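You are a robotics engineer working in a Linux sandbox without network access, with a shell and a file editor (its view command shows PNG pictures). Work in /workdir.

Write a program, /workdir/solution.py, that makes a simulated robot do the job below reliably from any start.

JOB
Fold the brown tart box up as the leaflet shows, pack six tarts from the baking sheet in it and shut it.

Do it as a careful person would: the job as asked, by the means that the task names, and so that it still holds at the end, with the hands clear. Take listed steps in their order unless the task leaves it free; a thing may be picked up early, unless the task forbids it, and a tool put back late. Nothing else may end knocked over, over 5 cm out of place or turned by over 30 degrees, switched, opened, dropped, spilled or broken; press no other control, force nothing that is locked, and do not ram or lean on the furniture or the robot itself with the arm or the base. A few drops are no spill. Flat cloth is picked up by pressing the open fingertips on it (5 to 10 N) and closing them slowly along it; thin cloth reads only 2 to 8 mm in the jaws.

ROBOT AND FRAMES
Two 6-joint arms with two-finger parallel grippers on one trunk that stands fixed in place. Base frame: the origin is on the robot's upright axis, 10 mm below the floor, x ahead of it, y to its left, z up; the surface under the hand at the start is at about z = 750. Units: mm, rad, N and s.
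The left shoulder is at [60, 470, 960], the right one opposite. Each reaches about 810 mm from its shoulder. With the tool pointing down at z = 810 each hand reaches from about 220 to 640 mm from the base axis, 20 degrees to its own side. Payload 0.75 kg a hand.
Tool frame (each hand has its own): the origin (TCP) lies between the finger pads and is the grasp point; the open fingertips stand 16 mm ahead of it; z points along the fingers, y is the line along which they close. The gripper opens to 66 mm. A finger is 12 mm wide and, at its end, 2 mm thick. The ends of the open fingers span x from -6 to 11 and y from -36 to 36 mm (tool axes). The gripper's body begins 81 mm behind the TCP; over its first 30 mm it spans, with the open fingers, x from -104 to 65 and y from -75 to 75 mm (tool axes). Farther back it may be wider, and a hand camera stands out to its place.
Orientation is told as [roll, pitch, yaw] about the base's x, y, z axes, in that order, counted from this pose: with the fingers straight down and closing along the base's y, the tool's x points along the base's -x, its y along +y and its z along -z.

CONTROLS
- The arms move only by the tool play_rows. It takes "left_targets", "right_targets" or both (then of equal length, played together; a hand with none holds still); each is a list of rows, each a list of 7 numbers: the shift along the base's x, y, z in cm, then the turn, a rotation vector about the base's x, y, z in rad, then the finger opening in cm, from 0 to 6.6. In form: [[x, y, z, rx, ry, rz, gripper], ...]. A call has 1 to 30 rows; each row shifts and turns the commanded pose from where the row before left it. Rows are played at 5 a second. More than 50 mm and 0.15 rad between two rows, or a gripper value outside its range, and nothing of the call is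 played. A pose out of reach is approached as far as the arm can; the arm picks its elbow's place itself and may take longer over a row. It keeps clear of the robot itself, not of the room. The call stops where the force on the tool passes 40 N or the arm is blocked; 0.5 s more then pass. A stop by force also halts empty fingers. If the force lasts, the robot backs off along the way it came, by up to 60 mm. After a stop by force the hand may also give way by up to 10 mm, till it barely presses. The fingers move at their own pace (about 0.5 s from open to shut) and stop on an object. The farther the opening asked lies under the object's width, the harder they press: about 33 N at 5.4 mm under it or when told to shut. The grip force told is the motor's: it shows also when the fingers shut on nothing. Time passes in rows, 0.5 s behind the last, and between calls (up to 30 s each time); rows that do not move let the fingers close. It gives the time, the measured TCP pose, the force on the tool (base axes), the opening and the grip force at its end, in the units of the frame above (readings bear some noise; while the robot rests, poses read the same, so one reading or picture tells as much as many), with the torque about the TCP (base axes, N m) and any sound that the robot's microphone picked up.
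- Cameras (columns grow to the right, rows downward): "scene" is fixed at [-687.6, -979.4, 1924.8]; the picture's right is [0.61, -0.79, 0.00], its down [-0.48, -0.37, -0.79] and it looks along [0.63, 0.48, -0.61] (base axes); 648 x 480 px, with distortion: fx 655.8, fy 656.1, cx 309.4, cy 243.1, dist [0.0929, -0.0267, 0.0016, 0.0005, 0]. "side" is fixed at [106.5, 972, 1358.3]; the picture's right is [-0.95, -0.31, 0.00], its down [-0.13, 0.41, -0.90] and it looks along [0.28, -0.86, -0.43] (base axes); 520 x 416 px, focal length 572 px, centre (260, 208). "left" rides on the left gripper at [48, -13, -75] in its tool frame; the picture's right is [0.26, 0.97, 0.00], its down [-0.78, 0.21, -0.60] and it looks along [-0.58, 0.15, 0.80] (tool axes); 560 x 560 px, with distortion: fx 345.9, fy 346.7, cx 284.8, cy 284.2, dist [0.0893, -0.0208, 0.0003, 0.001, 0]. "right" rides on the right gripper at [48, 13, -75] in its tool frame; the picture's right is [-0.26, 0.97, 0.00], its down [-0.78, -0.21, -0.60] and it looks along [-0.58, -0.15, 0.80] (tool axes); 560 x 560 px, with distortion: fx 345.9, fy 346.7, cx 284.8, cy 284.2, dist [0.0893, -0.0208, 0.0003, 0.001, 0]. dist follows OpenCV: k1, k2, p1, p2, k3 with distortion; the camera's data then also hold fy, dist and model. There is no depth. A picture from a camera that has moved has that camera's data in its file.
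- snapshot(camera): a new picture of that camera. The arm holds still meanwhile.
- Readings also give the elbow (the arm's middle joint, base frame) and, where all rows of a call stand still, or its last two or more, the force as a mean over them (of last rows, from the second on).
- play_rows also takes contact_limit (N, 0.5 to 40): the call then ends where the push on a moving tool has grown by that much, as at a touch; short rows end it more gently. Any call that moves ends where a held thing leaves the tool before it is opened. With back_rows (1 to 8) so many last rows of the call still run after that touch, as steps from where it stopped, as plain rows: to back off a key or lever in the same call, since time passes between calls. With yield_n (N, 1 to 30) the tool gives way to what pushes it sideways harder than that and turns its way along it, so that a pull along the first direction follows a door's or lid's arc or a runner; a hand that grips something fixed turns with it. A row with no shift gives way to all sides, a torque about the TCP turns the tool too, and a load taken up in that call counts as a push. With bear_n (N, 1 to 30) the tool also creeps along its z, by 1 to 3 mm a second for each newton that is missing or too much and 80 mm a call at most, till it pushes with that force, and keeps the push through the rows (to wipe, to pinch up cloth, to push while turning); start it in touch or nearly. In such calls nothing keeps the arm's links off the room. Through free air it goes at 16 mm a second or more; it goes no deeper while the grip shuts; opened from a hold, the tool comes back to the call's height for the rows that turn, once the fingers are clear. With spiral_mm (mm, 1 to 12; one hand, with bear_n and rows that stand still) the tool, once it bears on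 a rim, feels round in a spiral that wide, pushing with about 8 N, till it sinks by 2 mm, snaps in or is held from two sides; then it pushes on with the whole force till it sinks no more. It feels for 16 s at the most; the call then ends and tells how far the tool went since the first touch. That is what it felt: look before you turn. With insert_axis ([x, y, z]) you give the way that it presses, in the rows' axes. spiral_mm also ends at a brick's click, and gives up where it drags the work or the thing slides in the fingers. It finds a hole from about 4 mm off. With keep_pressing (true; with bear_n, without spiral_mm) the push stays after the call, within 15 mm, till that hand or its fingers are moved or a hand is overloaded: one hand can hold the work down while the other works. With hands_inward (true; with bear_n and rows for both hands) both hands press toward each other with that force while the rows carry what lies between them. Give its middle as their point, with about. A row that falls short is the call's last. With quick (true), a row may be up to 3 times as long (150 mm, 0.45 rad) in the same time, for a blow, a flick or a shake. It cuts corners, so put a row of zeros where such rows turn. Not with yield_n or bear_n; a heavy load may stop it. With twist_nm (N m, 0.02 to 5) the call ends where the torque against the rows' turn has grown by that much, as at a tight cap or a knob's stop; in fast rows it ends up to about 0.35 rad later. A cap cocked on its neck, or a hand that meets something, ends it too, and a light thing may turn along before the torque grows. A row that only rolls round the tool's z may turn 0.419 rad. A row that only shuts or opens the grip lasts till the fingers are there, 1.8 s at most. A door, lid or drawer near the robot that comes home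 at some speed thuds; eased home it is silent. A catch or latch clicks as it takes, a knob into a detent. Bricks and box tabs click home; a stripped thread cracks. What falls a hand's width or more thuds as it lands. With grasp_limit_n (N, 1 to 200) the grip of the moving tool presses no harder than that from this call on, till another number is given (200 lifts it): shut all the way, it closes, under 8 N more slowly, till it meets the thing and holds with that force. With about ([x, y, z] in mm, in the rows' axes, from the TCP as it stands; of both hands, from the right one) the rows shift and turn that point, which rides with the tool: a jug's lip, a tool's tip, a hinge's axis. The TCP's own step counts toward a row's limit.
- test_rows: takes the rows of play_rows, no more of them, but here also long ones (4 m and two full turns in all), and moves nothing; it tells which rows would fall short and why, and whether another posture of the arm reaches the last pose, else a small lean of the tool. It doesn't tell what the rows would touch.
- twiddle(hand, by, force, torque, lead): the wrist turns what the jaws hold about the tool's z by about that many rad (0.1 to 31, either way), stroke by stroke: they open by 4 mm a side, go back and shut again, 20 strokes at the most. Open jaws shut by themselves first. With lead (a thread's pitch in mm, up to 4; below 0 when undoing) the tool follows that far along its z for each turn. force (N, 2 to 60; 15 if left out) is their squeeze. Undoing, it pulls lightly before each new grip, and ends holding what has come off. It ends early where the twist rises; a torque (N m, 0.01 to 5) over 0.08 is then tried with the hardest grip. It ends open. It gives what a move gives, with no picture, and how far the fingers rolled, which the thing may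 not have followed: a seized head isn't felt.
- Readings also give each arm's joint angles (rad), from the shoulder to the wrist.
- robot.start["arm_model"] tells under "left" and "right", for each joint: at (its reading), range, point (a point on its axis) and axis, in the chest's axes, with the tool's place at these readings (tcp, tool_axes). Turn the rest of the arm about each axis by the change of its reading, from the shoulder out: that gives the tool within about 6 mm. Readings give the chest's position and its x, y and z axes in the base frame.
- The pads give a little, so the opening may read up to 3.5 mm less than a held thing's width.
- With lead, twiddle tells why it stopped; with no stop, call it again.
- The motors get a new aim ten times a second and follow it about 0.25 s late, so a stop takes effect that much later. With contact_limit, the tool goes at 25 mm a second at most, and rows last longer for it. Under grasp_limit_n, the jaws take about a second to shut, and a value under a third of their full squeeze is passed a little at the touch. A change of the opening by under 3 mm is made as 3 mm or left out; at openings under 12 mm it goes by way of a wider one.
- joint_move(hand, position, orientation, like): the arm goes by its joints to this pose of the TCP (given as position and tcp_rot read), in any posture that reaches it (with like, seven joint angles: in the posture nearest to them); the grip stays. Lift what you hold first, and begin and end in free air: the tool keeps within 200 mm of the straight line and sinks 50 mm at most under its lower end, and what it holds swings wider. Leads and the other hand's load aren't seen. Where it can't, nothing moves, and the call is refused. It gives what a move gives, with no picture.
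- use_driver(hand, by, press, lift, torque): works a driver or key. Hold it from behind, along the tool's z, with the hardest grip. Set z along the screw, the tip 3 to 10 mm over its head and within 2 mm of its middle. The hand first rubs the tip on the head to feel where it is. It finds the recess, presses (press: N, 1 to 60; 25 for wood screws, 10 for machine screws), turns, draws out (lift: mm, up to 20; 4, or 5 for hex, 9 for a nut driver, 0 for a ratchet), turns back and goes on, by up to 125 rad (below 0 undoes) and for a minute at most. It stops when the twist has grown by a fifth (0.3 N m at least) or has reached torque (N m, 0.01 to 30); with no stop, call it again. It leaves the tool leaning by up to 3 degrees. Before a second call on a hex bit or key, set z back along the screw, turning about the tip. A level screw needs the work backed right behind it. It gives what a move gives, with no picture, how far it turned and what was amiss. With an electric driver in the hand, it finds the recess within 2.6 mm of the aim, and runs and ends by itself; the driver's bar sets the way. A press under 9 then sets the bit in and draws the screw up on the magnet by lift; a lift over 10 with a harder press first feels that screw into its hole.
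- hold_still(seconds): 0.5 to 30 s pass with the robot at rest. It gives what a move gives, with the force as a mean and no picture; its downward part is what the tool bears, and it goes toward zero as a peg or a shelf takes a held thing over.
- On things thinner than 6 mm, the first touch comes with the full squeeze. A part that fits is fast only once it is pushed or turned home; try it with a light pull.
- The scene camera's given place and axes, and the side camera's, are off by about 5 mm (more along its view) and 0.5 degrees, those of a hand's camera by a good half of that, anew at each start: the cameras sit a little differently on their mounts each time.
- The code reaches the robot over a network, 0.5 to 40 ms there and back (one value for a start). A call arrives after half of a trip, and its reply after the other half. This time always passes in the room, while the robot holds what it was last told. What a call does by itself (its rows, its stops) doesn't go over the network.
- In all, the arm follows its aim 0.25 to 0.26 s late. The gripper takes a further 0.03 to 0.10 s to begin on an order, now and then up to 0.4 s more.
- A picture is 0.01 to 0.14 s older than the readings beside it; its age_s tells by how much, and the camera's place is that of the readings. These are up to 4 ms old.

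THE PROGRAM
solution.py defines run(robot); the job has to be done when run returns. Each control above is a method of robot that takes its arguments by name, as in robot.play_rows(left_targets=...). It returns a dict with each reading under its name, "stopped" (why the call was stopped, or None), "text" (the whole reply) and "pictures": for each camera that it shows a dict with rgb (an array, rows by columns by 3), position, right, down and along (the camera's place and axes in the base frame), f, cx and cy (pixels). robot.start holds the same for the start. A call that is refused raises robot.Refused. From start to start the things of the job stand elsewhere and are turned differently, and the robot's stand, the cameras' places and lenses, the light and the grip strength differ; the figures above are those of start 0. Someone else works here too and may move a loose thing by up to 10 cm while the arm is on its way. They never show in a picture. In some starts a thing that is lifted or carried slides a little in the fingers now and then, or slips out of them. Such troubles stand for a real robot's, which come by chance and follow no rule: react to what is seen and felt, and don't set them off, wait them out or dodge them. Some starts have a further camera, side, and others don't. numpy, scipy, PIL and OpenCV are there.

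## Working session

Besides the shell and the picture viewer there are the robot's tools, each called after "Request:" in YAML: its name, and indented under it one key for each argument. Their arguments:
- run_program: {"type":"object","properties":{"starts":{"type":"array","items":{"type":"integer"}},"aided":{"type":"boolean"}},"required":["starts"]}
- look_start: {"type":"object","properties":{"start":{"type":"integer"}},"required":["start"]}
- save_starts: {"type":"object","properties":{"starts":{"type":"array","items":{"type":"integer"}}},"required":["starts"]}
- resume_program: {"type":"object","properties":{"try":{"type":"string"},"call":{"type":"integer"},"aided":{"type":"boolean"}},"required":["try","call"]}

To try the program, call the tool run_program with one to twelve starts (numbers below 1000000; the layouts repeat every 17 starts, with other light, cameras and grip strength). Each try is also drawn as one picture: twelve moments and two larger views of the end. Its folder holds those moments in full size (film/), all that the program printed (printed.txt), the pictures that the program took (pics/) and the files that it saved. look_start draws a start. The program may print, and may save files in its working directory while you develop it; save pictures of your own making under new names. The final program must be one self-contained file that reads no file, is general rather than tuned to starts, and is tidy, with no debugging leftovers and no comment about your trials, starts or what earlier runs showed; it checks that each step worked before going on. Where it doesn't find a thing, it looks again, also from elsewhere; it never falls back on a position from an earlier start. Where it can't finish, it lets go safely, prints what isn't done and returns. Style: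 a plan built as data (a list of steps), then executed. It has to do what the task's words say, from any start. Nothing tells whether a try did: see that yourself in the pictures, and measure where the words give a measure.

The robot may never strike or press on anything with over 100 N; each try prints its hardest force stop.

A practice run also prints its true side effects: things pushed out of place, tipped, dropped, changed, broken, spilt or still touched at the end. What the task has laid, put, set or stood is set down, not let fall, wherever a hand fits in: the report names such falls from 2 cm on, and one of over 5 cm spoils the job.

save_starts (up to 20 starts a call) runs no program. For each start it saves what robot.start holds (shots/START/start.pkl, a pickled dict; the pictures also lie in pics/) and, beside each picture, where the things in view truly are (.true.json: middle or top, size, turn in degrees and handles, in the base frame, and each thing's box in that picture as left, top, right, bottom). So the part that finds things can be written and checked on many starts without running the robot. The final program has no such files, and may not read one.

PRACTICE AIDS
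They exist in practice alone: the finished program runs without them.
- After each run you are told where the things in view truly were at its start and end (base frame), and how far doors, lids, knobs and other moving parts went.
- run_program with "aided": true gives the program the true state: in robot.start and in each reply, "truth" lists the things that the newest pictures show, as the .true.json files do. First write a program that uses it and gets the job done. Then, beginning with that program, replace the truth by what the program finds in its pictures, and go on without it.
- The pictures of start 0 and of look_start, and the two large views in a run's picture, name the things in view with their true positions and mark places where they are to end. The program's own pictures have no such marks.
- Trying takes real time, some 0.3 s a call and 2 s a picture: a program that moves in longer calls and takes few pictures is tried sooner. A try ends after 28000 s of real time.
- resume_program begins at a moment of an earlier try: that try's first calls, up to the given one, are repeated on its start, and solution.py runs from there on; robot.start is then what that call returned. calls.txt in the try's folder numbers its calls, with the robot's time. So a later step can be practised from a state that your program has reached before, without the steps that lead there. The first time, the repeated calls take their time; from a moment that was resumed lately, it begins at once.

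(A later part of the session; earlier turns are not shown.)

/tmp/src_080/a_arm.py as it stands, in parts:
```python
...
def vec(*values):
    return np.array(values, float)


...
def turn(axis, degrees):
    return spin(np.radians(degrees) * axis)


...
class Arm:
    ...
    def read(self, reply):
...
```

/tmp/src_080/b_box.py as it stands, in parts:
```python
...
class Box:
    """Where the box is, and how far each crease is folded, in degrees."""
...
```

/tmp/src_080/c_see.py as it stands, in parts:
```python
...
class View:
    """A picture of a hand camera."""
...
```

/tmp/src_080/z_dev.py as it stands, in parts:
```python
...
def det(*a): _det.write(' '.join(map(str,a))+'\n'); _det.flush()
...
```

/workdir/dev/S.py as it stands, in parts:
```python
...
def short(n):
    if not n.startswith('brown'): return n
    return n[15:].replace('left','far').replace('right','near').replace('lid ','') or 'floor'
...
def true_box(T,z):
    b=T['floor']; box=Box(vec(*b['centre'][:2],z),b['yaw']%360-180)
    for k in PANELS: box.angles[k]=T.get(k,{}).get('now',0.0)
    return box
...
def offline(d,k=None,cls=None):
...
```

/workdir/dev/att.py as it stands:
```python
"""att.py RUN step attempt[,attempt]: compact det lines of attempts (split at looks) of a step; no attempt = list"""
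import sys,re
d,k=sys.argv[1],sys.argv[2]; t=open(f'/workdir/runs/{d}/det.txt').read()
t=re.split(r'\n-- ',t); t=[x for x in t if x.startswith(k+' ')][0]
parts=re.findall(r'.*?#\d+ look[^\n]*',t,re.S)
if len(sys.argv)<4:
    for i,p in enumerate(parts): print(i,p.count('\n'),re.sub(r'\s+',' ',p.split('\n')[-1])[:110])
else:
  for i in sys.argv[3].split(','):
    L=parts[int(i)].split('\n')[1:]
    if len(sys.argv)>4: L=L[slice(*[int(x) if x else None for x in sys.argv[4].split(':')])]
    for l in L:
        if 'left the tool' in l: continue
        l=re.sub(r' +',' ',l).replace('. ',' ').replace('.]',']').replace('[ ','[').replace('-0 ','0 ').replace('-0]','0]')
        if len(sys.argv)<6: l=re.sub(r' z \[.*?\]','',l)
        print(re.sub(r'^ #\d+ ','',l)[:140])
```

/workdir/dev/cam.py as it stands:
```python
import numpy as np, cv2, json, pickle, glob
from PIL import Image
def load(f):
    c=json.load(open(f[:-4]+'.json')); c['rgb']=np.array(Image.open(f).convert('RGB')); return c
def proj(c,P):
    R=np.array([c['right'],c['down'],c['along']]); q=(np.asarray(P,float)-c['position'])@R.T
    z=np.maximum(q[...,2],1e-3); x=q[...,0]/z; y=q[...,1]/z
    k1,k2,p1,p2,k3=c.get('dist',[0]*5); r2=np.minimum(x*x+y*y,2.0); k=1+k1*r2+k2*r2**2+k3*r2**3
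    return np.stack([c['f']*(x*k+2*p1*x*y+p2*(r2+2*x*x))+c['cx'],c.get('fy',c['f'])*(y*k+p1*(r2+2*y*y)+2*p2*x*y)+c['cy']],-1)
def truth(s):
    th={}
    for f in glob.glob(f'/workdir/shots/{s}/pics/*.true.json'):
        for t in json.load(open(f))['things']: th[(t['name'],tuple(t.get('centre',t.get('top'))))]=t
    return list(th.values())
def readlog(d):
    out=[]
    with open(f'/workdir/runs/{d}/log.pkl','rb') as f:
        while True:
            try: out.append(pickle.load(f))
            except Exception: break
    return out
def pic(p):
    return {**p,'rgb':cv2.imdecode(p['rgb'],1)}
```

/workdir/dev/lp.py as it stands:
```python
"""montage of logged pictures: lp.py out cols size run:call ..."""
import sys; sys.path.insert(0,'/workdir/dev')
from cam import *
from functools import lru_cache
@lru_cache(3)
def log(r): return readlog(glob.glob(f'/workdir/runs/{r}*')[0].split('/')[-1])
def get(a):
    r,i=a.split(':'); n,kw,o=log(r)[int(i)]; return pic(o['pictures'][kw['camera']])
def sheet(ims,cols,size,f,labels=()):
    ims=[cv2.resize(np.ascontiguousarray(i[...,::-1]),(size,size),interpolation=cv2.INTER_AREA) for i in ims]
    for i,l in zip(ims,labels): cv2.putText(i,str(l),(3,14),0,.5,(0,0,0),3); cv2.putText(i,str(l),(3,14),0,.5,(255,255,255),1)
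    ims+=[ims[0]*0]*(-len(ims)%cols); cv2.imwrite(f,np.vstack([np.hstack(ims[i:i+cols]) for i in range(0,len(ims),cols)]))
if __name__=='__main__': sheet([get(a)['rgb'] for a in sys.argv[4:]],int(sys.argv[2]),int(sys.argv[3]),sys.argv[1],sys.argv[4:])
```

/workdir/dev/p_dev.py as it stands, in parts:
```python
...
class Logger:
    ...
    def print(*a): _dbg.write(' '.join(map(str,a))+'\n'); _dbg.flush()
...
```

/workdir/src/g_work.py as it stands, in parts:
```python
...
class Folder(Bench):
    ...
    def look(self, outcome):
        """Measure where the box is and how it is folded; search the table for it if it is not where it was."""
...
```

```bash
cd /workdir && python3 dev/att.py 081_start33 2 3,4,5 0:20 z; python3 dev/att.py 081_start21 14 2 
```

```text
r0 [-127 40 78] e [1 0 2] z [76.1 79.8] F [5 7 -4] g 66/66 0 
 glance [-0.3 1.2] 0.3 79/79 off [-2 3] -0
r1 [-128 39 7] e [0 -1 -1] z [5.7 9.2] F [0 1 3] g 66/66 0 
r2 [-122 40 3] e [1 0 2] z [-0.6 2.6] F [-4 -4 20] g 66/66 0 O [0 0 1.9]
r3 [-124 40 3] e [-2 0 0] z [-0.6 2.2] F [-4 1 12] g 62/62 2 
r4 [-112 39 22] e [-2 -1 -1] z [3.3 36.6] F [-18 -6 35] g 53/44 8 NS=67 box=(434,-230,2)
#414 TEXT stopped (right hand): the force on the tool passed its limit at 40 N (the readings are from after the stop); the commanded pose is
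r6 [-129 54 40] e [-15 14 14] z [17.4 59.6] F [7 6 -5] g 62/62 0 NS=30 FS=88 box=(443,-229,1)
 !! back off: Stopped('the hand is held up')
#422 look [440 -227] 1 549/636 off [-3 2] 0 NS=33(30)
r0 [-135 60 101] e [-13 20 25] z [99.4 102.5] F [6 7 -2] g 66/66 0 
 glance [1.1 1.2] -0.0 67/67 off [-2 3] 0
r1 [-141 56 34] e [-18 16 20] z [32.9 35.3] F [1 1 4] g 66/66 0 
 !! back off: Stopped('the hand is held up')
#433 look [440 -227] 1 571/648 off [-3 2] 0 NS=33(30)
r0 [-137 59 98] e [-15 19 22] z [97.1 99.4] F [6 6 -3] g 66/66 0 
 glance [1 1.5] 0.1 68/68 off [-2 4] 0
r1 [-144 54 33] e [-21 14 20] z [32.3 34 ] F [0 1 4] g 66/66 0 
 !! back off: Stopped('the hand is held up')
#444 look [440 -227] 1 600/653 off [-3 3] 0 NS=33(30)
l0 [-94 198 195] e [2 1 0] F [-7 4 1] g 0/0 23 
r1 [13 94 84] e [1 0 -3] F [-3 -6 2] g 66/66 0 
 glance [-0.7 2.1] -0.1 110/110 off [8 9] -0
r2 [14 92 19] e [2 -2 -2] F [0 -1 2] g 66/66 0 
r3 [13 86 1] e [1 -1 0] F [-2 -6 17] g 62/62 0 O [0 0 -0.4]
r4 [13 86 1] e [1 0 0] F [-4 -3 27] g 62/62 0 
r5 [13 83 4] e [1 -1 0] F [1 6 18] g 55/56 0 c1=56 FFE=81 NFE=88 FS=80
r6 [13 79 7] e [1 -1 -1] F [2 6 19] g 50/50 0 c1=68 FFE=84 FS=79
r7 [13 78 16] e [1 -1 -1] F [1 4 18] g 53/55 0 c1=81 FFE=87 NFE=89
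r8 [12 76 20] e [0 -1 -1] F [-1 6 24] g 54/56 0 c1=86 FFE=89
l9 [-71 53 78] e [0 1 -4] F [-7 7 4] g 0/0 23 
l10 [-72 47 62] e [-1 -5 7] F [-6 3 19] g 0/0 22 c3=99 c2=2 c1=87 FS=80
r11 [13 79 26] e [1 -2 -5] F [2 2 -7] g 66/66 0 c3=113 c2=6 c1=88 NFE=90 FS=84
r12 [11 25 162] e [-1 0 -2] F [2 2 -5] g 66/66 0 
r13 [62 75 112] e [0 0 -2] F [-4 -7 1] g 58/58 0 
 glance [-0.2 -0.9] -0.3 100/128 off [8 8] -0
r14 [62 70 35] e [0 1 -1] F [0 1 5] g 41/41 1 c3=125 c1=90 FFE=90 FS=85 box=(322,-257,-22,2)
l15 [-120 216 145] e [1 -1 -2] F [8 -5 -5] g 0/0 23 c3=123 c2=5 c1=89 box=(323,-253,-23)
r16 [61 69 31] e [-1 3 0] F [5 8 0] g 33/33 2 c3=129 c2=7 c1=90 FS=86 box=(322,-254,-22)
r17 [62 71 27] e [0 2 3] F [4 5 1] g 31/32 6 c2=16 box=(322,-255,-22)
r18 [62 73 17] e [0 1 1] F [4 7 3] g 28/29 4 c3=126 c2=31 FS=87 box=(321,-256,-22)
r19 [61 75 16] e [-1 1 0] F [3 5 -1] g 25/25 5 c2=36 box=(321,-256,-21)
r20 [62 77 14] e [0 1 0] F [2 3 -4] g 19/20 5 c3=124 c2=45 FS=88 box=(321,-257,-22)
r21 [63 78 14] e [1 -2 0] F [6 6 -2] g 10/12 23 c3=121 c2=58 c1=91 box=(321,-257,-22,1)
r22 [63 78 14] e [1 -2 1] F [6 6 0] g 9/0 29 
r23 [62 78 14] e [0 -1 1] F [0 0 1] g 18/17 1 c2=50 c1=90 box=(322,-255,-22)
r24 [62 78 15] e [0 -1 2] F [2 2 2] g 9/0 29 c3=122 c2=57 c1=91 box=(321,-257,-22,1)
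l25 [-55 68 73] e [-1 -1 -2] F [-7 6 5] g 0/0 23 c3=121 c2=58
l26 [-55 64 61] e [-1 -5 4] F [6 -8 26] g 0/0 23 c2=59 c1=90 box=(321,-258,-22)
r27 [63 78 14] e [1 -2 1] F [-2 -3 0] g 17/17 0 c3=112 c2=62 box=(321,-256,-23)
r28 [63 78 14] e [1 -1 1] F [0 0 0] g 10/0 29 c3=116 c2=63 box=(319,-256,-23)
r29 [63 78 14] e [1 -2 1] F [2 3 0] g 17/17 0 c3=107 c2=69
r30 [63 78 14] e [1 -1 1] F [-1 -1 1] g 10/0 28 c3=111 box=(319,-255,-24)
r31 [63 78 14] e [1 -1 1] F [0 1 -1] g 17/17 0 c3=105 c2=74
r32 [63 78 14] e [1 -1 1] F [1 2 -1] g 10/0 29 c3=106 FS=89
#1094 TEXT heard: click, click
r33 [62 78 14] e [0 -2 1] F [-1 -2 0] g 17/17 0 c3=99 c2=80
l34 [-59 68 65] e [-5 -1 -2] F [10 -8 -6] g 0/0 23 box=(316,-250,-24)
l35 [-122 217 144] e [-1 0 -3] F [8 -4 -4] g 0/0 22 
r36 [62 74 47] e [0 -1 -2] F [-5 -6 1] g 58/58 0 box=(314,-254,-25)
r37 [62 75 132] e [0 1 -2] F [1 0 -5] g 66/66 0 
#1107 look [326 -251] -25 484/601 off [10 7] 0 c1=91(90) c2=72(80) c3=98(99)
```

```bash
cd /workdir && python3 dev/att.py 081_start23 14 | head -5; python3 dev/att.py 081_start23 14 2 -20: ; python3 dev/att.py 071_start23 14 1 -22: 
```

```text
0 9 #969 look [ 350. -279.] -15 561/572 off [5. 1.] 0 c1=42(48) c2=54(1) c3=35(81)
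1 15 #995 look [ 348. -275.] -15 553/586 off [5. 0.] 0 c1=46(49) c2=39(2) c3=54(88)
2 41 #1051 look [ 346. -272.] -14 605/628 off [ 6. -1.] -0 c1=54(53) c2=38(38) c3=78(79)
3 41 #1109 look [ 345. -275.] -13 575/662 off [ 6. -0.] -1 c1=55(53) c2=38(38) c3=77(79)
4 41 #1167 look [ 341. -279.] -13 569/659 off [ 5. -0.] -1 c1=54(53) c2=37(38) c3=76(79)
r19 [66 78 20] e [4 4 5] F [-5 -7 9] g 26/25 7 c2=22 c3=135 FS=90 box=(345,-267,-14)
r20 [66 80 20] e [4 3 5] F [-6 -7 10] g 21/20 10 c1=91 c2=31 c3=132 box=(346,-267,-14)
r21 [66 82 19] e [4 2 5] F [-3 -5 9] g 14/12 15 c2=44 c3=128
r22 [65 83 17] e [3 4 3] F [-3 -3 6] g 10/0 26 c2=53 c3=125 box=(345,-267,-14)
r23 [64 84 15] e [2 5 1] F [-2 -1 4] g 16/17 6 c1=90 c2=46 c3=126 box=(345,-265,-13)
r24 [64 85 16] e [2 6 2] F [1 3 4] g 10/0 19 c1=91 c2=56 c3=123 box=(345,-266,-14,1)
l25 [-50 70 75] e [4 1 0] F [-5 6 4] g 0/0 20 c2=58 c3=121 c4=1
l26 [-50 68 61] e [4 -1 4] F [-2 2 28] g 0/0 20 c1=90 c2=59 c3=120 c4=0 box=(344,-267,-14)
r27 [64 84 14] e [2 5 0] F [0 -1 1] g 18/17 1 c2=62 c3=113 FS=88
r28 [64 84 14] e [2 5 0] F [3 2 6] g 10/0 27 c2=64 c3=116
r29 [64 84 14] e [2 5 0] F [0 -1 2] g 18/17 0 c2=66 c3=110
r30 [64 84 14] e [2 5 0] F [-1 1 2] g 10/0 27 c2=69 c3=111 box=(343,-266,-14)
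r31 [64 84 14] e [2 4 0] F [-3 -2 2] g 18/17 0 c3=107
r32 [64 84 14] e [2 5 0] F [3 2 6] g 10/0 27 c3=111
r33 [64 84 14] e [2 5 0] F [0 1 1] g 18/17 0 c2=72 c3=107
l34 [-53 70 64] e [1 1 -3] F [9 -8 -7] g 0/0 20 c2=56 c3=115 box=(343,-264,-14)
l35 [-117 218 145] e [4 1 -2] F [6 -6 -4] g 0/0 20 c2=54 c3=119
r36 [64 78 49] e [2 3 0] F [-7 -7 2] g 58/58 0 FFE=88 c1=72 c2=38 c3=79 box=(343,-267,-13)
r37 [63 77 133] e [1 2 -2] F [1 0 -6] g 66/66 0 FFE=85 c1=53 FS=87 box=(341,-270,-14)
#1051 look [346 -272] -14 605/628 off [6 -1] 0 c1=54(53) c2=38(38) c3=78(79)
r18 [65 76 26] e [3 4 9] F [0 2 16] g 30/29 7 c2=34 c3=117 FS=86 box=(345,-253,-19)
r19 [64 77 18] e [2 3 2] F [4 5 9] g 26/25 6 c2=36 c3=124 FS=87 box=(345,-254,-18)
r20 [62 77 16] e [0 1 1] F [7 8 2] g 20/20 5 c2=46 c3=123 box=(343,-257,-18)
r21 [64 79 15] e [2 0 1] F [-5 -8 7] g 12/12 6 c2=55 c3=122 FS=88 box=(344,-256,-19)
r22 [64 80 14] e [2 0 0] F [-6 -6 6] g 10/0 27 c1=91 c2=58 box=(344,-257,-19)
r23 [63 81 13] e [1 2 -1] F [-5 -4 4] g 18/17 2 c1=90 c2=50 c3=120 box=(345,-253,-18)
r24 [63 81 13] e [1 2 -1] F [1 1 4] g 10/0 27 c1=91 c2=58 c3=122 box=(344,-256,-18)
l25 [-56 71 70] e [-1 0 -2] F [-7 6 4] g 0/0 19 c1=90 c3=121
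l26 [-53 71 56] e [2 0 2] F [-1 0 28] g 0/0 20 c2=59 c3=120 box=(344,-257,-19)
r27 [64 80 12] e [2 1 -2] F [-3 -5 2] g 18/17 0 c2=65 c3=110
r28 [63 81 12] e [1 1 -2] F [0 0 4] g 10/0 27 c2=68 c3=112 box=(344,-256,-19)
r29 [63 80 12] e [1 1 -2] F [-1 -3 2] g 18/17 0 c2=80 c3=99 FS=89
#1147 TEXT heard: click, click
r30 [63 81 12] e [1 1 -2] F [-1 -1 3] g 10/0 27 c3=100 box=(344,-255,-19)
r31 [63 81 12] e [1 1 -2] F [-3 -3 0] g 18/17 0 
l34 [-57 72 57] e [-2 1 -7] F [8 -8 -8] g 0/0 19 c3=99 box=(343,-253,-19)
l35 [-124 220 139] e [-2 1 -5] F [7 -5 -4] g 0/0 20 
r36 [63 74 47] e [1 0 -2] F [-6 -7 0] g 58/58 0 box=(341,-258,-19)
r37 [62 73 133] e [0 -1 -2] F [-1 1 -6] g 66/66 0 
#1162 look [346 -260] -20 608/704 off [5 0] -1 c1=90(90) c2=30(80) c3=66(99) FFE=81(90) NFE=80(90)
```

```bash
cd /workdir && python3 dev/att.py 071_start30 14 1,2 -18: ; python3 dev/att.py 081_start25 14 5 -18:
```

```text
r21 [64 81 20] e [2 2 6] F [-6 -6 9] g 13/12 10 c2=53 c3=123 box=(407,-244,-15)
r22 [63 81 19] e [1 2 5] F [0 0 8] g 10/0 31 NS=88 c1=91 c2=57 c3=122 FS=88
r23 [63 81 16] e [1 2 2] F [-2 -2 5] g 17/17 2 c1=90 c2=49 c3=121 box=(407,-242,-14)
r24 [62 81 16] e [0 2 2] F [3 5 5] g 10/0 32 c1=91 c2=57 c3=122 box=(406,-244,-15)
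l25 [-53 71 71] e [2 0 -1] F [-9 7 5] g 0/0 24 c2=58 c3=121 box=(406,-245,-15)
l26 [-54 70 54] e [1 -1 0] F [-4 3 26] g 0/0 24 c1=90 c2=59 box=(405,-245,-15)
r27 [62 80 14] e [0 1 0] F [0 -1 2] g 17/17 0 c2=63 c3=113
r28 [62 80 14] e [0 1 0] F [-4 -3 3] g 10/0 33 c2=66
r29 [62 80 14] e [0 0 0] F [-5 -4 2] g 17/17 1 c2=69 c3=107
r30 [62 80 14] e [0 1 0] F [0 1 5] g 10/0 33 c3=111 box=(404,-245,-15)
r31 [62 80 14] e [0 1 0] F [-5 -6 3] g 17/17 0 c2=72 c3=107
r32 [62 80 14] e [0 1 0] F [-1 0 5] g 10/0 33 c3=108
r33 [61 80 14] e [-1 0 0] F [-4 -4 2] g 17/17 0 NS=89 c2=74 c3=104 FS=89 box=(404,-245,-16)
l34 [-56 71 61] e [-1 0 -3] F [7 -6 -8] g 0/0 25 c2=60 c3=113 FS=88 box=(404,-242,-15)
l35 [-122 218 144] e [0 -1 0] F [8 -5 -5] g 0/0 24 
r36 [62 73 49] e [0 -1 -1] F [-8 -8 1] g 58/58 0 NFE=88 NS=88 c1=74 c2=40 c3=78 FFE=88 box=(404,-245,-15)
r37 [61 74 135] e [-1 0 0] F [2 2 -4] g 66/66 0 NFE=85 NS=87 c1=52 c2=39 FS=86 FFE=85 box=(402,-248,-15)
#778 look [406 -244] -15 581/616 off [3 5] 0 c1=52(52) c2=48(39) c3=69(78)
r20 [63 78 12] e [1 -2 -2] F [-6 -6 3] g 14/12 1 c2=58 c3=118 box=(402,-248,-15)
r21 [63 78 13] e [1 -2 -1] F [-3 -4 7] g 10/0 33 c2=59 c3=120 box=(401,-249,-14)
r22 [62 79 12] e [0 -1 -2] F [-7 -6 3] g 16/17 1 c2=56 c3=117 box=(402,-247,-14)
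r23 [62 79 12] e [0 -1 -2] F [-2 -3 6] g 10/0 32 c2=59 c3=120 box=(401,-249,-14)
l24 [-56 71 69] e [-1 0 -3] F [-7 8 4] g 0/0 25 
l25 [-55 70 56] e [0 -1 2] F [-1 0 26] g 0/0 26 c2=60
r26 [62 78 12] e [0 -1 -2] F [-6 -7 2] g 17/17 0 c2=70 c3=105
r27 [61 78 12] e [-1 -1 -2] F [3 3 6] g 10/0 33 c2=69 c3=111 box=(400,-249,-15)
r28 [62 79 12] e [0 0 -2] F [-3 -4 1] g 17/17 0 NS=89 c2=80 c3=100 FS=89
#818 TEXT heard: click, click
r29 [62 79 11] e [0 0 -3] F [-1 -2 4] g 10/0 33 box=(400,-248,-15)
r30 [62 80 12] e [0 1 -2] F [-2 -2 2] g 17/17 0 
l33 [-57 72 60] e [-2 1 -4] F [10 -9 -8] g 0/0 26 c2=79 box=(400,-247,-14)
l34 [-124 218 141] e [-2 -1 -3] F [8 -5 -4] g 0/0 25 
r35 [61 74 47] e [-1 -1 -3] F [-8 -8 2] g 58/58 0 box=(399,-251,-15)
r36 [61 75 133] e [-1 1 -2] F [2 1 -4] g 66/66 0 
#833 look [402 -247] -14 605/677 off [2 5] 1 c1=90(90) c2=74(79) c3=99(100) FFE=81(90) NFE=82(90)
r20 [62 78 13] e [0 -1 -1] F [-8 -5 5] g 11/12 9 c2=59 c3=121 box=(434,-269,-10)
r21 [63 79 13] e [1 -1 -1] F [0 -1 7] g 10/0 32 c3=120
r22 [63 79 12] e [1 0 -2] F [-4 -4 2] g 18/17 1 c2=54 c3=117 box=(435,-266,-10)
r23 [62 80 12] e [0 0 -2] F [-4 -3 5] g 10/0 31 c1=91 c2=58 c3=121 box=(434,-268,-10)
l24 [-54 67 72] e [0 -2 -3] F [-4 5 3] g 0/0 26 c1=90 c2=59
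l25 [-55 67 62] e [-1 -2 5] F [5 -6 25] g 0/0 26 c2=60 c3=120 box=(433,-268,-10)
r26 [62 79 12] e [0 0 -3] F [1 1 2] g 17/17 1 c1=89 c2=71 c3=104 box=(433,-267,-10,1)
r27 [61 80 12] e [-1 1 -3] F [-5 -2 4] g 10/0 32 c1=90 c2=69 c3=111 box=(431,-266,-11)
r28 [61 80 12] e [-1 1 -3] F [-5 -3 2] g 17/17 0 c2=77 c3=102 NS=89
r29 [61 81 12] e [-1 1 -3] F [0 1 6] g 10/0 33 c3=103 box=(431,-265,-11)
#1049 TEXT heard: click, click
r30 [61 81 12] e [-1 1 -3] F [-5 -3 1] g 17/17 0 c2=80 c3=99
l33 [-59 71 61] e [-5 2 -6] F [9 -9 -6] g 0/0 26 box=(429,-261,-12)
l34 [-122 218 144] e [-1 1 -3] F [7 -6 -4] g 0/0 26 
r35 [62 73 45] e [0 -1 -5] F [-9 -8 1] g 58/58 0 box=(428,-268,-13)
r36 [63 74 133] e [1 0 -2] F [2 0 -4] g 66/66 0 
#1062 look [424 -269] -13 683/769 off [-4 -2] 0 c1=87(90) c2=47(80) c3=98(99) NFE=83(90)
```

```bash
cd /workdir && for s in 22 24 31 32 37; do echo == $s; python3 - <<EOF
import re
t=open('runs/081_start$s/det.txt').read()
t=[x for x in re.split(r'\n-- ',t) if x.startswith('14 ')][0]
parts=re.findall(r'.*?#\d+ look[^\n]*',t,re.S)
n=0
for i,p in enumerate(parts):
    L=p.split('\n')
    ks=[k for k,l in enumerate(L) if 'glance' in l]
    if len(ks)<2: continue
    g=L[ks[1]]; m=re.search(r'(\d+)/(\d+)',g)
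    if int(m[1])>0.4*int(m[2]): continue
    n+=1
    if n>2: break
    for l in L[ks[1]-6:ks[1]+1]:
        l=re.sub(r' +',' ',l).replace('. ',' ').replace('.]',']').replace('[ ','['); l=re.sub(r'^ #\d+ ','',l)
        print(l[:150])
    print()
EOF
done
```

```text
== 22
r6 [8 77 19] e [-4 -1 -3] z [3.1 32.8] F [1 8 23] g 50/53 0 c1=83 NFE=88 NS=84 FFE=88
l7 [-74 53 76] e [-3 1 -6] z [76.2 76.2] F [-6 7 5] g 0/0 20 box=(427,-245,-10)
l8 [-81 43 54] e [-10 -9 -1] z [54.2 54.2] F [-3 -1 13] g 0/0 20 c1=84 c2=4 c3=116 NFE=89 NS=86 FFE=89 FS=86
r9 [9 82 29] e [-3 0 -2] z [7.8 49.4] F [2 1 -6] g 66/66 0 c3=117
r10 [9 26 164] e [-3 0 -2] z [142.3 183.6] F [-0 1 -5] g 66/66 0 
r11 [59 76 115] e [-3 1 -0] z [113.9 114.2] F [-12 -10 -1] g 58/58 0 
 glance [0.2 0.3] 0.3 19/86 off [-1 11] 0

r6 [7 76 19] e [-5 -1 -3] z [3.1 33.1] F [1 6 22] g 50/53 0 c1=84 NFE=89 FFE=89 box=(431,-240,-10)
l7 [-75 52 77] e [-4 -0 -5] z [77 77] F [-4 6 4] g 0/0 20 
l8 [-81 44 54] e [-10 -8 -1] z [53.7 53.7] F [-3 0 14] g 0/0 20 c1=85 c2=4 c3=116 FS=85
r9 [9 81 28] e [-3 -1 -3] z [6.8 48.3] F [1 -0 -7] g 66/66 0 NS=86 FS=86 NBE=82
r10 [10 25 163] e [-2 -0 -2] z [141.6 183 ] F [-0 1 -5] g 66/66 0 
r11 [60 74 113] e [-2 -0 -2] z [112.7 113.1] F [-12 -11 -1] g 59/58 0 
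 glance [0.5 0.8] 0.2 20/85 off [-1 10] -1

== 24
r8 [10 71 20] e [-2 -6 -2] z [3.5 36.1] F [-1 7 24] g 54/56 0 c1=90 NFE=90 FFE=90
l9 [-73 53 78] e [-2 1 -4] z [77.7 77.7] F [-6 5 4] g 0/0 18 
l10 [-78 41 61] e [-7 -11 6] z [60.7 60.7] F [-2 -2 17] g 0/0 17 c2=4 c3=99 FS=80
r11 [13 80 34] e [1 -1 3] z [12.7 54.9] F [4 4 -7] g 66/66 0 c2=6 c3=107 NS=81 FS=81 box=(363,-260,-26)
r12 [11 22 168] e [-1 -2 3] z [146.8 188.6] F [-0 1 -5] g 66/66 0 box=(363,-259,-26)
r13 [63 72 116] e [1 -3 1] z [115.4 115.7] F [-6 -7 -0] g 58/58 0 
 glance [-0.6 2.5] -0.2 24/83 off [-4 -10] 2

r7 [10 71 20] e [-2 -6 -2] z [3.7 35.5] F [-2 6 23] g 52/55 0 c3=73 c1=87 NFE=89 FFE=89 FS=83
l8 [-74 53 76] e [-3 1 -6] z [76.2 76.2] F [-9 6 4] g 0/0 17 
l9 [-77 46 55] e [-6 -6 0] z [55.1 55.1] F [2 -1 16] g 0/0 17 c2=42 c3=80
r10 [12 79 31] e [-0 -2 0] z [10 51.6] F [2 0 -8] g 66/66 0 c2=47 c3=78 FS=84
r11 [12 23 167] e [0 -2 2] z [146 187.9] F [-0 1 -6] g 66/66 0 c2=58 c3=79 FS=86 box=(347,-276,-34,1)
r12 [62 73 116] e [-0 -2 2] z [115.9 116.3] F [-5 -6 0] g 58/58 0 c2=59
 glance [0.2 -0.3] -0.2 8/93 off [10 11] 8

== 31
r8 [10 70 20] e [-2 -7 -2] z [3.2 34.9] F [1 6 22] g 53/55 0 c1=87 NFE=89
l9 [-75 54 79] e [-4 2 -3] z [79 79] F [-5 5 4] g 0/0 24 
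l10 [-78 46 57] e [-7 -6 2] z [56.6 56.6] F [-5 3 17] g 0/0 24 c2=4 c3=116
r11 [9 80 32] e [-3 -1 1] z [10.4 52.2] F [2 1 -6] g 66/66 0 
r12 [11 24 167] e [-1 -1 1] z [145.1 187.1] F [-0 1 -6] g 66/66 0 c1=81 FS=88 box=(393,-213,-19)
r13 [62 73 118] e [0 -2 2] z [116.5 116.7] F [-7 -8 0] g 58/58 0 NS=88 box=(393,-212,-19)
 glance [2.4 -0.6] -0.6 15/90 off [1 -10] 3

r7 [9 70 20] e [-3 -7 -2] z [3.3 33.8] F [0 6 20] g 51/53 0 c1=90 FFE=90 NFE=90
l8 [-73 54 79] e [-2 2 -3] z [79.1 79.1] F [-3 4 4] g 0/0 26 
l9 [-75 47 58] e [-4 -5 3] z [58.4 58.4] F [-4 2 17] g 0/0 26 c1=89 c2=4 c3=113
r10 [10 81 34] e [-2 -1 3] z [12.6 54.1] F [2 3 -6] g 66/66 0 c1=82 c3=116 FFE=89 FS=88 NFE=89 box=(406,-176,-12)
r11 [11 25 169] e [-1 -1 3] z [147.1 188.9] F [0 0 -6] g 66/66 0 
r12 [63 73 119] e [1 -2 4] z [118 118.6] F [-10 -11 -0] g 58/58 0 c3=117
 glance [2.7 -0.5] -0.6 15/88 off [0 -12] 3

== 32
r6 [8 74 18] e [-4 -3 -2] z [3.5 33.6] F [-0 6 24] g 50/53 0 NFE=89 c1=86 FFE=89 box=(421,-248,-13)
l7 [-74 52 80] e [-3 -0 -2] z [79.6 79.6] F [-7 7 4] g 0/0 17 
l8 [-81 44 56] e [-10 -8 1] z [56.2 56.2] F [-4 1 16] g 0/0 17 c1=87 c2=4 c3=115 FS=84 box=(421,-249,-13)
r9 [13 83 31] e [1 0 1] z [10.5 52 ] F [6 4 -8] g 66/66 0 
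r10 [12 27 167] e [0 1 3] z [146.5 188 ] F [0 1 -5] g 66/66 0 c2=5 c3=122 FS=86 box=(402,-270,-31,23)
r11 [62 73 115] e [0 -1 1] z [115.1 115.2] F [-10 -10 -1] g 58/58 0 box=(404,-270,-31,22)
 glance [0 0] -0.1 1/100 off [1 37] 17

r6 [7 74 17] e [-5 -3 -3] z [2.9 32.7] F [0 6 23] g 50/53 0 NFE=89 c1=86 FFE=89 box=(430,-245,-10)
l7 [-74 54 80] e [-3 2 -2] z [79.9 79.9] F [-7 8 5] g 0/0 20 
l8 [-78 47 57] e [-7 -5 2] z [56.7 56.7] F [-5 2 18] g 0/0 20 c2=4 c3=116 FS=85
r9 [14 83 32] e [2 1 2] z [11.8 53.5] F [5 5 -8] g 66/66 0 box=(430,-244,-10)
r10 [14 26 168] e [2 1 3] z [147.1 188.8] F [1 1 -5] g 66/66 0 
r11 [62 73 114] e [-0 -1 0] z [114.6 114.7] F [-11 -9 0] g 58/58 0 
 glance [1.1 0.1] 0.3 19/80 off [1 9] -0

== 37
r8 [10 75 21] e [-2 -3 -2] z [3.1 35.5] F [-3 1 26] g 53/56 0 c1=87 NFE=89 FFE=89
l9 [-73 52 81] e [-2 0 -1] z [81.5 81.5] F [-6 5 4] g 0/0 26 
l10 [-80 45 54] e [-9 -7 -1] z [54.1 54.1] F [-1 -1 15] g 0/0 26 c1=88 c2=5 c3=113 FS=83
r11 [11 83 34] e [-1 2 2] z [11.3 53.2] F [2 2 -6] g 66/66 0 c3=114 FS=84
r12 [12 25 166] e [-0 -0 -0] z [143.6 185.3] F [-0 1 -6] g 66/66 0 c2=6 box=(335,-224,-27)
r13 [60 74 115] e [-2 -1 -1] z [113.4 113.8] F [-5 -8 0] g 58/58 0 c1=87
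 glance [-1.3 -0.3] -0.3 12/100 off [4 5] 4

r8 [10 76 21] e [-2 -1 -2] z [3.5 35.3] F [-3 6 25] g 52/55 0 c1=86 NFE=89 FFE=89
l9 [-70 52 83] e [1 0 1] z [82.8 82.8] F [-4 4 4] g 0/0 26 box=(349,-267,-20)
l10 [-80 45 54] e [-9 -7 -1] z [54.3 54.3] F [-0 -3 15] g 0/0 25 c1=87 c2=6 c3=114 NS=84 FS=84
r11 [11 83 33] e [-1 2 1] z [10.5 52.4] F [2 3 -7] g 66/66 0 
r12 [10 24 165] e [-2 -0 -0] z [143.6 185.1] F [0 1 -6] g 66/66 0 box=(343,-266,-25)
r13 [59 73 116] e [-3 -1 1] z [115 115.5] F [-5 -7 0] g 59/58 0 
 glance [-0.8 0.3] -0.4 14/89 off [2 4] 4
```

```bash
cd /workdir && cat src/c_see.py; cat dev/S.py
```

```text
# ---------------------------------------------------------------- seeing

def finger(gap, side, length=72, step=12):
    """Corners of one finger, a wedge, in tool axes from the point between the fingertips."""
    return np.array([(x * (6 + 0.33 * s), side * (gap / 2 + y), -s) for s in np.arange(0, length + 1, step)
                     for x in (-1, 1) for y in (0.1 * s, 2.5 + 0.38 * s)])


def rim_samples(step=4.0):
    """Points along the faces' outlines: the face's number, the point, the outline's direction there."""
    samples = []
    for number, panel in enumerate(PANELS.values()):
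        for a, b in zip(np.array(panel.outline), np.roll(panel.outline, -1, 0)):
            samples += [(number, *(a + unit(b - a) * d), 0, *unit(b - a), 0)
                        for d in np.arange(2.5, np.linalg.norm(b - a) - 2, step)]
    samples = np.array(samples)
    samples[(samples[:, 2] > 186) & (abs(abs(samples[:, 1]) - TAB_MIDDLE) < TAB_WIDTH / 2), 2] += CARD
    return samples[:, 0].astype(int), samples[:, 1:4], samples[:, 4:]


def hangs_on(name, other):
    return name == other or bool(PANELS[name].parent) and hangs_on(PANELS[name].parent, other)


TAB_MIDDLE, TAB_WIDTH = 58.7, 33.5
RIM_FACE, RIM_POINT, RIM_DIRECTION = rim_samples()
CREASES = list(PANELS)[1:]
MOVED_BY = np.array([[hangs_on(name, crease) for crease in CREASES] for name in PANELS])


@dataclass
class Edges:
    """Outline points in view: their face, whether the picture has an edge there, how many pixels out it lies, and
    how that changes with a shift and a turn of the box and with each crease."""
    face: np.ndarray
    found: np.ndarray
    offset: np.ndarray
    slope: np.ndarray
    trust: np.ndarray
    points: np.ndarray = None  # DEV

    def weights(self, scale):
        return self.found * self.trust / (1 + (self.offset / scale) ** 2) ** 2

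    def agreeing(self, tolerance=1.5):
        return self.found & (np.abs(self.offset) < tolerance)


class View:
    """A picture of a hand camera."""

    def __init__(self, picture, arm):
        self.lens, self.arm = picture, arm
        R = camera_axes(picture) @ arm.mount[1].T
        self.q = arm.joints(picture["position"] - R @ arm.mount[0], R, arm.q)
        self.rgb = cv2.GaussianBlur(np.asarray(picture["rgb"], np.float32), (0, 0), 0.8)
        self.warmth, self.brightness = self.rgb @ np.float32([1, -0.7, -0.3]), self.rgb.mean(2)
        self.hidden = np.zeros(self.warmth.shape, np.float32)
        self.eye, self.axes = arm.mount
        for side in (-1, 1):
            hull = cv2.convexHull(self.project(finger(arm.gap, side) + TCP_TO_TIPS * Z).astype(np.int32))
            cv2.fillConvexPoly(self.hidden, hull, 1)
            cv2.polylines(self.hidden, [hull], True, 1, 40)
        self.eye, self.axes = arm.camera(self.q)

    def project(self, points):
        seen = (points - self.eye) @ self.axes
        x, y = np.clip(np.moveaxis(seen[..., :2], -1, 0) / np.maximum(seen[..., 2], 1), -3, 3)
        k1, k2, p1, p2, _ = self.lens["dist"]
        r2 = np.minimum(x * x + y * y, 2)
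        radial = 1 + k1 * r2 + k2 * r2 ** 2
        return np.stack([self.lens["cx"] + self.lens["f"] * (x * radial + 2 * p1 * x * y + p2 * (r2 + 2 * x * x)),
                         self.lens["cy"] + self.lens["fy"] * (y * radial + p1 * (r2 + 2 * y * y) + 2 * p2 * x * y)], -1)

    def sample(self, points, *images):
        """Whether a grid of points is in view, and what the images hold there."""
        pixels = self.project(points).astype(np.float32)
        hidden, *values = [cv2.remap(image, pixels, None, cv2.INTER_LINEAR, borderValue=1)
                           for image in (self.hidden, *images)]
        share = np.clip((ROBOT_DECK - points[..., 2]) / (self.eye[2] - points[..., 2]), 0, 1)
        past_deck = points[..., 0] + share * np.minimum(self.eye[0] - points[..., 0], 0) > ROBOT_FRONT - 10
        return ((hidden == 0) & past_deck, *values)

    def edges(self, box, reach):
        """Look for the box's outline up to `reach` pixels from where it should be."""
        frames = box.frames()
        R, t = (np.array(part)[RIM_FACE] for part in zip(*frames.values()))
        points, along = (R @ RIM_POINT[..., None])[..., 0] + t, (R @ RIM_DIRECTION[..., None])[..., 0]
        across = unit(np.cross(along, points - self.eye))
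        across *= np.sign((across * np.cross(along, R[:, :, 2])).sum(1))[:, None]
        points += CARD * R[:, :, 2] * ((across * R[:, :, 2]).sum(1) > 0)[:, None]
        behind = np.minimum(*(box.card_behind(self.eye, points + out * across) for out in (2.5, 6)))
        use = (behind > 6) & self.sample(points[None])[0][0]
        use[0] = True
        face, points, across, free = RIM_FACE[use], points[use], across[use], np.isinf(behind[use])
        pixel = 1 / np.maximum(np.linalg.norm(self.project(points + across) - self.project(points), axis=1), 0.1)
        steps = np.arange(-reach - 2, reach + 2.1, 0.5)
        seen, warmth, brightness = self.sample(points[:, None] + (pixel[:, None] * steps)[..., None] * across[:, None],
                                               self.warmth, self.brightness)
        strength = np.where(free[:, None], (warmth[:, :-6] - warmth[:, 6:]) / 10,
                            np.abs(np.log((brightness[:, 1:-5] + 20) / (brightness[:, 5:-1] + 20))) / 0.06)
        steps, strength = steps[4:-4], strength * (seen[:, :-6] & seen[:, 6:])
        peaks = strength[:, 1:-1] * (strength[:, 1:-1] >= np.maximum(1, np.maximum(strength[:, :-2], strength[:, 2:])))
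        best = (peaks * (1 - 0.4 * (steps / reach) ** 2)).argmax(1)
        before, peak, after = np.take_along_axis(strength, best[:, None] + [0, 1, 2], 1).T
        offset = steps[best] + 0.25 * np.clip((after - before) / np.maximum(2 * peak - before - after, 1e-6), -1, 1)
        trust = np.where(free, 1, 0.4) * np.clip(brightness.max(1) / 60, 0, 1) ** 2
        pivots, hinges = box.hinges(frames)
        folding = np.radians((np.cross(hinges, points[:, None] - pivots) * across[:, None]).sum(2)) * MOVED_BY[face]
        slope = np.c_[across, np.radians(np.cross(points - box.origin, across)), folding] / pixel[:, None]
        return Edges(face, peaks.any(1), offset, slope, trust, points)  # DEV
        return Edges(face, peaks.any(1), offset, slope, trust)

    def align(self, box, widest):
        """Move the camera till the box fits the picture."""
        for reach in narrowing(widest):
            edges = self.edges(box, reach)
            step = robust_step([edges], np.arange(6), vec(20, 20, 20, 3, 3, 3), np.zeros(6), reach)
            back = spin(-np.radians(step[3:]))
            self.eye, self.axes = box.origin + back @ (self.eye - box.origin - step[:3]), back @ self.axes
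        return edges


def narrowing(widest):
    return [reach for reach in (40, 30, 20, 12, 7, 4, 3, 3) if reach <= widest]


def robust_step(all_edges, columns, spreads, so_far, reach):
    """The change that lays the outline on the edges found, paying little heed to strays."""
    step = np.zeros(len(columns))
    for scale in np.maximum(reach * vec(2, 1, 0.6, 0.4, 0.3), 1):
        stiffness, pull = np.diag(spreads ** -2.0), -so_far / spreads ** 2
        for edges in all_edges:
            slope = edges.slope[:, columns]
            weighted = slope.T * replace(edges, offset=edges.offset - slope @ step).weights(scale) / scale ** 2
            stiffness, pull = stiffness + weighted @ slope, pull + weighted @ edges.offset
        step = np.linalg.solve(stiffness, pull)
    return step


def fit_box(box, views, spreads, widest, drift=30):
    """Refine the box's place and its folds; `spreads` tells by how many degrees each crease may be off."""
    columns = [0, 1, 5] + [6 + CREASES.index(name) for name in spreads]
    change, fitted = np.zeros(len(columns)), box
    for reach in narrowing(widest):
        change += robust_step([view.edges(fitted, reach) for view in views], columns,
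                              vec(drift, drift, drift / 3, *spreads.values()), change, reach)
        folds = {name: box.angles[name] + by for name, by in zip(spreads, change[3:])}
        fitted = Box(box.origin + vec(*change[:2], 0), box.yaw + change[2], {**box.angles, **folds})
    return fitted


def agreement(box, views, crease=None, tolerance=2.0):
    """How much of the outline, or of the part beyond a crease, the pictures bear out, and how much is in view."""
    good = total = 0
    for view in views:
        edges = view.edges(box, tolerance + 1)
        trust = edges.trust * (MOVED_BY[edges.face, CREASES.index(crease)] if crease else 1)
        good, total = good + trust @ edges.agreeing(tolerance), total + trust.sum()
    return good, total


def merit(box, views, crease=None):
    good, total = agreement(box, views, crease)
    return good - 0.4 * total


def measure_box(box, views, outcome, locked):
    """Fit the box to the pictures; its folds may have got any part of the way to those of the outcome."""
    def refitted(trial, widest):
        return fit_box(trial, views, dict.fromkeys([*trial.bent(locked), *outcome], 5), widest)

    def best(trials):
        return max(trials, key=lambda trial: merit(trial, views))

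    start, end = [box.angles[name] for name in outcome], list(outcome.values())
    count = int(np.abs(np.subtract(end, start)).max(initial=0) / 15 + 1.5)
    box = best(refitted(box.folded(dict(zip(outcome, angles))), 30) for angles in np.linspace(start, end, count))
    for name in CREASES:
        if name not in locked and merit(box, views, name) < -3:
            other = best(box.folded({name: angle}) for angle in range(-45 if name in EARS else 0, 116, 3))
            box = refitted(other, 7) if merit(other, views, name) > 3 else box
    return refitted(box, 4)


def table_grid(level, cell):
    x, y = np.meshgrid(np.arange(-100, 950, cell), np.arange(-950, 700, cell), indexing="ij")
    return np.stack([x, y, np.full(x.shape, level)], -1)


def likely_places(box, view, cell=6, count=5):
    """Places of the box, anywhere on the table, at which its shape matches the warm part of the picture."""
    grid = table_grid(box.origin[2], cell)
    seen, warmth = view.sample(grid, cv2.GaussianBlur(view.warmth, (0, 0), 2))
    seen = seen.astype(np.float32)
    around = cv2.GaussianBlur(warmth * seen, (0, 0), 3) / (cv2.GaussianBlur(seen, (0, 0), 3) + 1e-3)
    contrast, places = np.tanh((warmth - around) / 5) * seen, []
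    for yaw in range(-180, 180, 5):
        shape = np.zeros((141, 141), np.float32)
        for corners in replace(box, yaw=yaw).corners().values():
            shadow = view.eye + (corners - view.eye) * ((box.origin[2] - view.eye[2]) / (corners - view.eye)[:, 2:])
            cv2.fillConvexPoly(shape, np.round((shadow - box.origin)[:, 1::-1] / cell + 70).astype(np.int32), 1)
        match = cv2.filter2D(contrast, -1, shape - cv2.GaussianBlur(shape, (0, 0), 3), borderType=cv2.BORDER_CONSTANT)
        places.append((match.max(), Box(grid[np.unravel_index(match.argmax(), match.shape)], yaw, box.angles)))
    peaks = [place for k, place in enumerate(places) if place[0] >= max(places[k - 1][0], places[k - 71][0])]
    return [place for _, place in sorted(peaks, key=lambda place: -place[0])[:count]]


@dataclass
class Sighting:
    """A camera's place and axes in the frame of the flat blank, and the weight of that finding."""
    view: View
    eye: np.ndarray
    axes: np.ndarray
    weight: np.ndarray

    def misfit(self, errors, origin, yaw):
        eye, axes = self.view.arm.camera(self.view.q, errors)
        R = axes @ self.axes.T
        return self.weight @ np.r_[eye - R @ self.eye - origin, np.degrees(rotation_vector(R @ turn(Z, -yaw)))]


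def looseness(slope):
    """The covariance of the box's shift and turn that these outline points leave, if each is a pixel off."""
    return np.linalg.inv(slope[:, :6].T @ slope[:, :6] + 1e-4 * np.eye(6))


def sight_blank(view, box, reach=40):
    """The sighting that the picture gives, or None if the blank's outline does not fit well."""
    view.eye, view.axes = view.arm.camera(view.q)
    edges = view.align(box, reach)
    good = edges.agreeing(1)
    if good.sum() < max(55, 0.55 * len(good)):
        return None
    covariance = looseness(edges.slope[good]) + np.diag([0.5] * 3 + [0.06] * 3) ** 2
    return Sighting(view, box.local(view.eye), turn(Z, -box.yaw) @ view.axes,
                    np.linalg.inv(np.linalg.cholesky(covariance)))


def calibrate(arms, box, sightings):
    """Fit both arms' errors and the blank's place to the sightings; give the blank and each sighting's misfit."""
    spreads = np.r_[np.tile([0.015, 0.01, 0.01, 0.05, 0.03, 0.05] + [3] * 6 + [0.005] * 3, 2), 50, 50, 50, 20]

    def unpack(scaled):
        values = scaled * spreads
        return dict(zip(HANDS, (values[:15], values[15:30]))), box.origin + values[30:33], box.yaw + values[33]

    def misfits(scaled):
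        errors, origin, yaw = unpack(scaled)
        return np.array([each.misfit(errors[each.view.arm.name], origin, yaw) for each in sightings])

    guess = np.r_[np.concatenate([arms[name].errors for name in HANDS]), 0, 0, 0, 0] / spreads
    best = least_squares(lambda scaled: np.r_[misfits(scaled).ravel(), scaled], guess, loss="soft_l1", f_scale=2,
                         ftol=1e-4, max_nfev=40).x
    errors, origin, yaw = unpack(best)
    for name in HANDS:
        arms[name].errors[:] = errors[name]
    return Box(origin, yaw), np.linalg.norm(misfits(best), axis=1)
"""loads src/*.py into this module for offline tests"""
import sys,glob,time; sys.path.insert(0,'/workdir/dev')
for _f in sorted(glob.glob('/workdir/src/[a-y]_*.py')): exec(compile(open(_f).read(),_f,'exec'))
from lp import *
np.set_printoptions(precision=2,suppress=True,linewidth=200)
def short(n):
    if not n.startswith('brown'): return n
    return n[15:].replace('left','far').replace('right','near').replace('lid ','') or 'floor'
def abbr(k): return {'front wall':'c1','wall top':'c2','inner wall':'c3','back wall':'c4'}.get(k) or (''.join(w[0] for w in k.split()).upper() if ' ' in k else k)
def true_box(T,z):
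    b=T['floor']; box=Box(vec(*b['centre'][:2],z),b['yaw']%360-180)
    for k in PANELS: box.angles[k]=T.get(k,{}).get('now',0.0)
    return box
def draw(v,box,reach=2.5):
    im=np.ascontiguousarray(v.lens['rgb']).copy(); im[v.hidden>0]=im[v.hidden>0]*.7+(0,0,70)
    for c in box.corners().values():
        P=np.concatenate([np.linspace(a,b,8) for a,b in zip(c,np.roll(c,-1,0))]); cv2.polylines(im,[(v.project(P)*16).astype(np.int32)],True,(255,0,255),1,cv2.LINE_AA,4)
    return im
def views_of(d,upto=None):
    L=readlog(d); st=L[0][2]; arms={h:Arm(h) for h in HANDS}; V=[]; T={}
    for h,a in arms.items(): a.read(st); a.find_mount(st['pictures'][h])
    for i,(n,kw,o) in enumerate(L[:upto]):
        for t in o.get('truth',[]): T[short(t['name'])]=t
        if n!='snapshot':
            for a in arms.values(): a.read(o)
        elif i>4 and kw['camera'] in HANDS: a=arms[kw['camera']]; v=View(pic(o['pictures'][a.name]),a); v.i=i; v.T=dict(T); v.truth=o.get('truth',[]); V.append(v)
    return arms,V
def surveyed(d):
    """arms, views, box of a run's survey (cached calibration)"""
    arms,V=views_of(d,75); V=V[:27]; f=f'/tmp/cal_{d}.pkl'
    try: E,o,y=pickle.load(open(f,'rb')); box=Box(o,y)
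    except Exception:
        T=V[0].T; box=true_box(T,T['floor']['foot_top_z'][0]); S_=[]
        for v in V:
            if g:=sight_blank(v,box): S_.append(g); box,m=calibrate(arms,box,S_)
        for r in (12,4): box,m=calibrate(arms,box,[g for v in V if (g:=sight_blank(v,box,r))])
        E={h:a.errors for h,a in arms.items()}; pickle.dump((E,box.origin,box.yaw),open(f,'wb'))
    for h in HANDS: arms[h].errors[:]=E[h]
    for v in V: v.eye,v.axes=v.arm.camera(v.q)
    return arms,V,box
SURVEYS=['057_start6']+[f'058_start{s}' for s in (2,4,8,9,10,13,15,16)]
def dbg(*a): print(*a)
class FakeRobot:
    Refused=KeyError
    def __init__(s,d): s.start={'text':'',**readlog(d)[0][2]}; s.n=0; s.truth={}
    def snapshot(s,camera): return {'pictures':{camera:pic(s.start['pictures'][camera])}}
    def joint_move(s,**k): return s.start
def offline(d,k=None,cls=None):
    m=(cls or Packer)(FakeRobot(d))
    if k is None:
        arms,V,m.box=surveyed(d); m.room=Room(m.box.origin[2]); _,m.room.from_leaflet,m.room.from_sheet,m.room.from_edge=pickle.load(open(f'/tmp/room_{d}.pkl','rb'))
        for h in HANDS: m.arms[h].errors[:]=arms[h].errors
    else:
        S=pickle.load(open(f'/workdir/runs/{d}/state{k}.pkl','rb')); m.S=S
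        m.box=Box(*S['box']); m.room=Room(S['room']['level']); vars(m.room).update({a:np.float32(b) if a[:4]=='from' else b for a,b in S['room'].items()})
        for h,a in m.arms.items(): a.errors[:],a.lag,a.lag_covariance=S['arms'][h]
    for a in m.arms.values(): a.q=a.solve(Pose(vec(300,-400*a.side,m.room.level+260),tool(20*a.side),66),USUAL_POSTURE)
    return m
```

```bash
cd /workdir/dev && cat lp.py && cat > g1.py <<'EOF'
from S import *
out=[]
for st in (21,22,23,24,25,29,31,32,37):
    d=f'081_start{st}'; t=open(f'/workdir/runs/{d}/det.txt').read()
    t=[x for x in re.split(r'\n-- ',t) if x.startswith('14 ')][0]
    L=readlog(d); m=offline(d,14); a=m.right
    for p in re.findall(r'.*?#\d+ look[^\n]*',t,re.S):
        g=re.findall(r'#(\d+) r\d+ [^\n]*\n\s+glance \[(.*?)\] (\S+) (\d+)/(\d+) off \[(.*?)\] (\S+)',p)
        if len(g)<2: continue
        n,dl,dy,good,tot,off,oy=g[1]; n=int(n)+2
        T={}
        for _,_,o in L[:n+1]:
            for x in o.get('truth',[]): T[short(x['name'])]=x
        assert L[n][0]=='snapshot'
        B=true_box(T,m.box.origin[2]); o=np.array(off.split(),float)-np.array(dl.split(),float)
        box=Box(B.origin+turn(Z,B.yaw)@vec(*o,0),B.yaw+float(oy)-float(dy),dict(m.box.angles))
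        a.read(L[n-1][2]); v=View(pic(L[n][2]['pictures']['right']),a)
        out.append(dict(st=st,n=n,pic=L[n][2]['pictures']['right'],arm=copy.deepcopy(vars(a)),box=vars(box),true=vars(B),was=(good,tot),gauge=(g[0][5],g[0][6])))
    del L
pickle.dump(out,open('/tmp/g1.pkl','wb')); print(len(out))
EOF
python3 g1.py
```

```text
"""montage of logged pictures: lp.py out cols size run:call ..."""
import sys; sys.path.insert(0,'/workdir/dev')
from cam import *
from functools import lru_cache
@lru_cache(3)
def log(r): return readlog(glob.glob(f'/workdir/runs/{r}*')[0].split('/')[-1])
def get(a):
    r,i=a.split(':'); n,kw,o=log(r)[int(i)]; return pic(o['pictures'][kw['camera']])
def sheet(ims,cols,size,f,labels=()):
    ims=[cv2.resize(np.ascontiguousarray(i[...,::-1]),(size,size),interpolation=cv2.INTER_AREA) for i in ims]
    for i,l in zip(ims,labels): cv2.putText(i,str(l),(3,14),0,.5,(0,0,0),3); cv2.putText(i,str(l),(3,14),0,.5,(255,255,255),1)
    ims+=[ims[0]*0]*(-len(ims)%cols); cv2.imwrite(f,np.vstack([np.hstack(ims[i:i+cols]) for i in range(0,len(ims),cols)]))
if __name__=='__main__': sheet([get(a)['rgb'] for a in sys.argv[4:]],int(sys.argv[2]),int(sys.argv[3]),sys.argv[1],sys.argv[4:])Traceback (most recent call last):
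  File "/workdir/dev/g1.py", line 14, in <module>
    assert L[n][0]=='snapshot'
           ^^^^^^^^^^^^^^^^^^^
AssertionError
```

```bash
cd /workdir/dev && grep -n "def readlog" -A12 cam.py; python3 - <<'EOF'
from S import *
L=readlog('081_start21'); print(len(L)); print([(i,L[i][0]) for i in range(1040,1075) if L[i][0]!='play_rows'])
EOF
grep -n -B1 "glance" ../runs/081_start21/det.txt | sed -n '/#10[2-9]/,+1p' | cut -c1-100
```

```text
15:def readlog(d):
16-    out=[]
17-    with open(f'/workdir/runs/{d}/log.pkl','rb') as f:
18-        while True:
19-            try: out.append(pickle.load(f))
20-            except Exception: break
21-    return out
22-def pic(p):
23-    return {**p,'rgb':cv2.imdecode(p['rgb'],1)}
1849
[(1041, 'hold_still'), (1042, 'snapshot'), (1044, 'hold_still'), (1045, 'snapshot'), (1049, 'hold_still'), (1050, 'snapshot'), (1063, 'hold_still'), (1064, 'snapshot')]
682-   #1024 r1 [ 14. 106.  74.] e [ 2. -0. -2.] z [72.2 75.7] F [-3. -7.  2.] g 66/66 0 
683:  glance [0.6 0.4] 0.0 143/147 off [10.  7.] 0
696-   #1048 r1 [13. 94. 84.] e [ 1.  0. -3.] z [82.6 86.1] F [-3. -6.  2.] g 66/66 0 
697:  glance [-0.7  2.1] -0.1 110/110 off [8. 9.] -0
709-   #1062 r13 [ 62.  75. 112.] e [-0.  0. -2.] z [111.9 112.2] F [-4. -7.  1.] g 58/58 0 
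710:  glance [-0.2 -0.9] -0.3 100/128 off [8. 8.] -0
```

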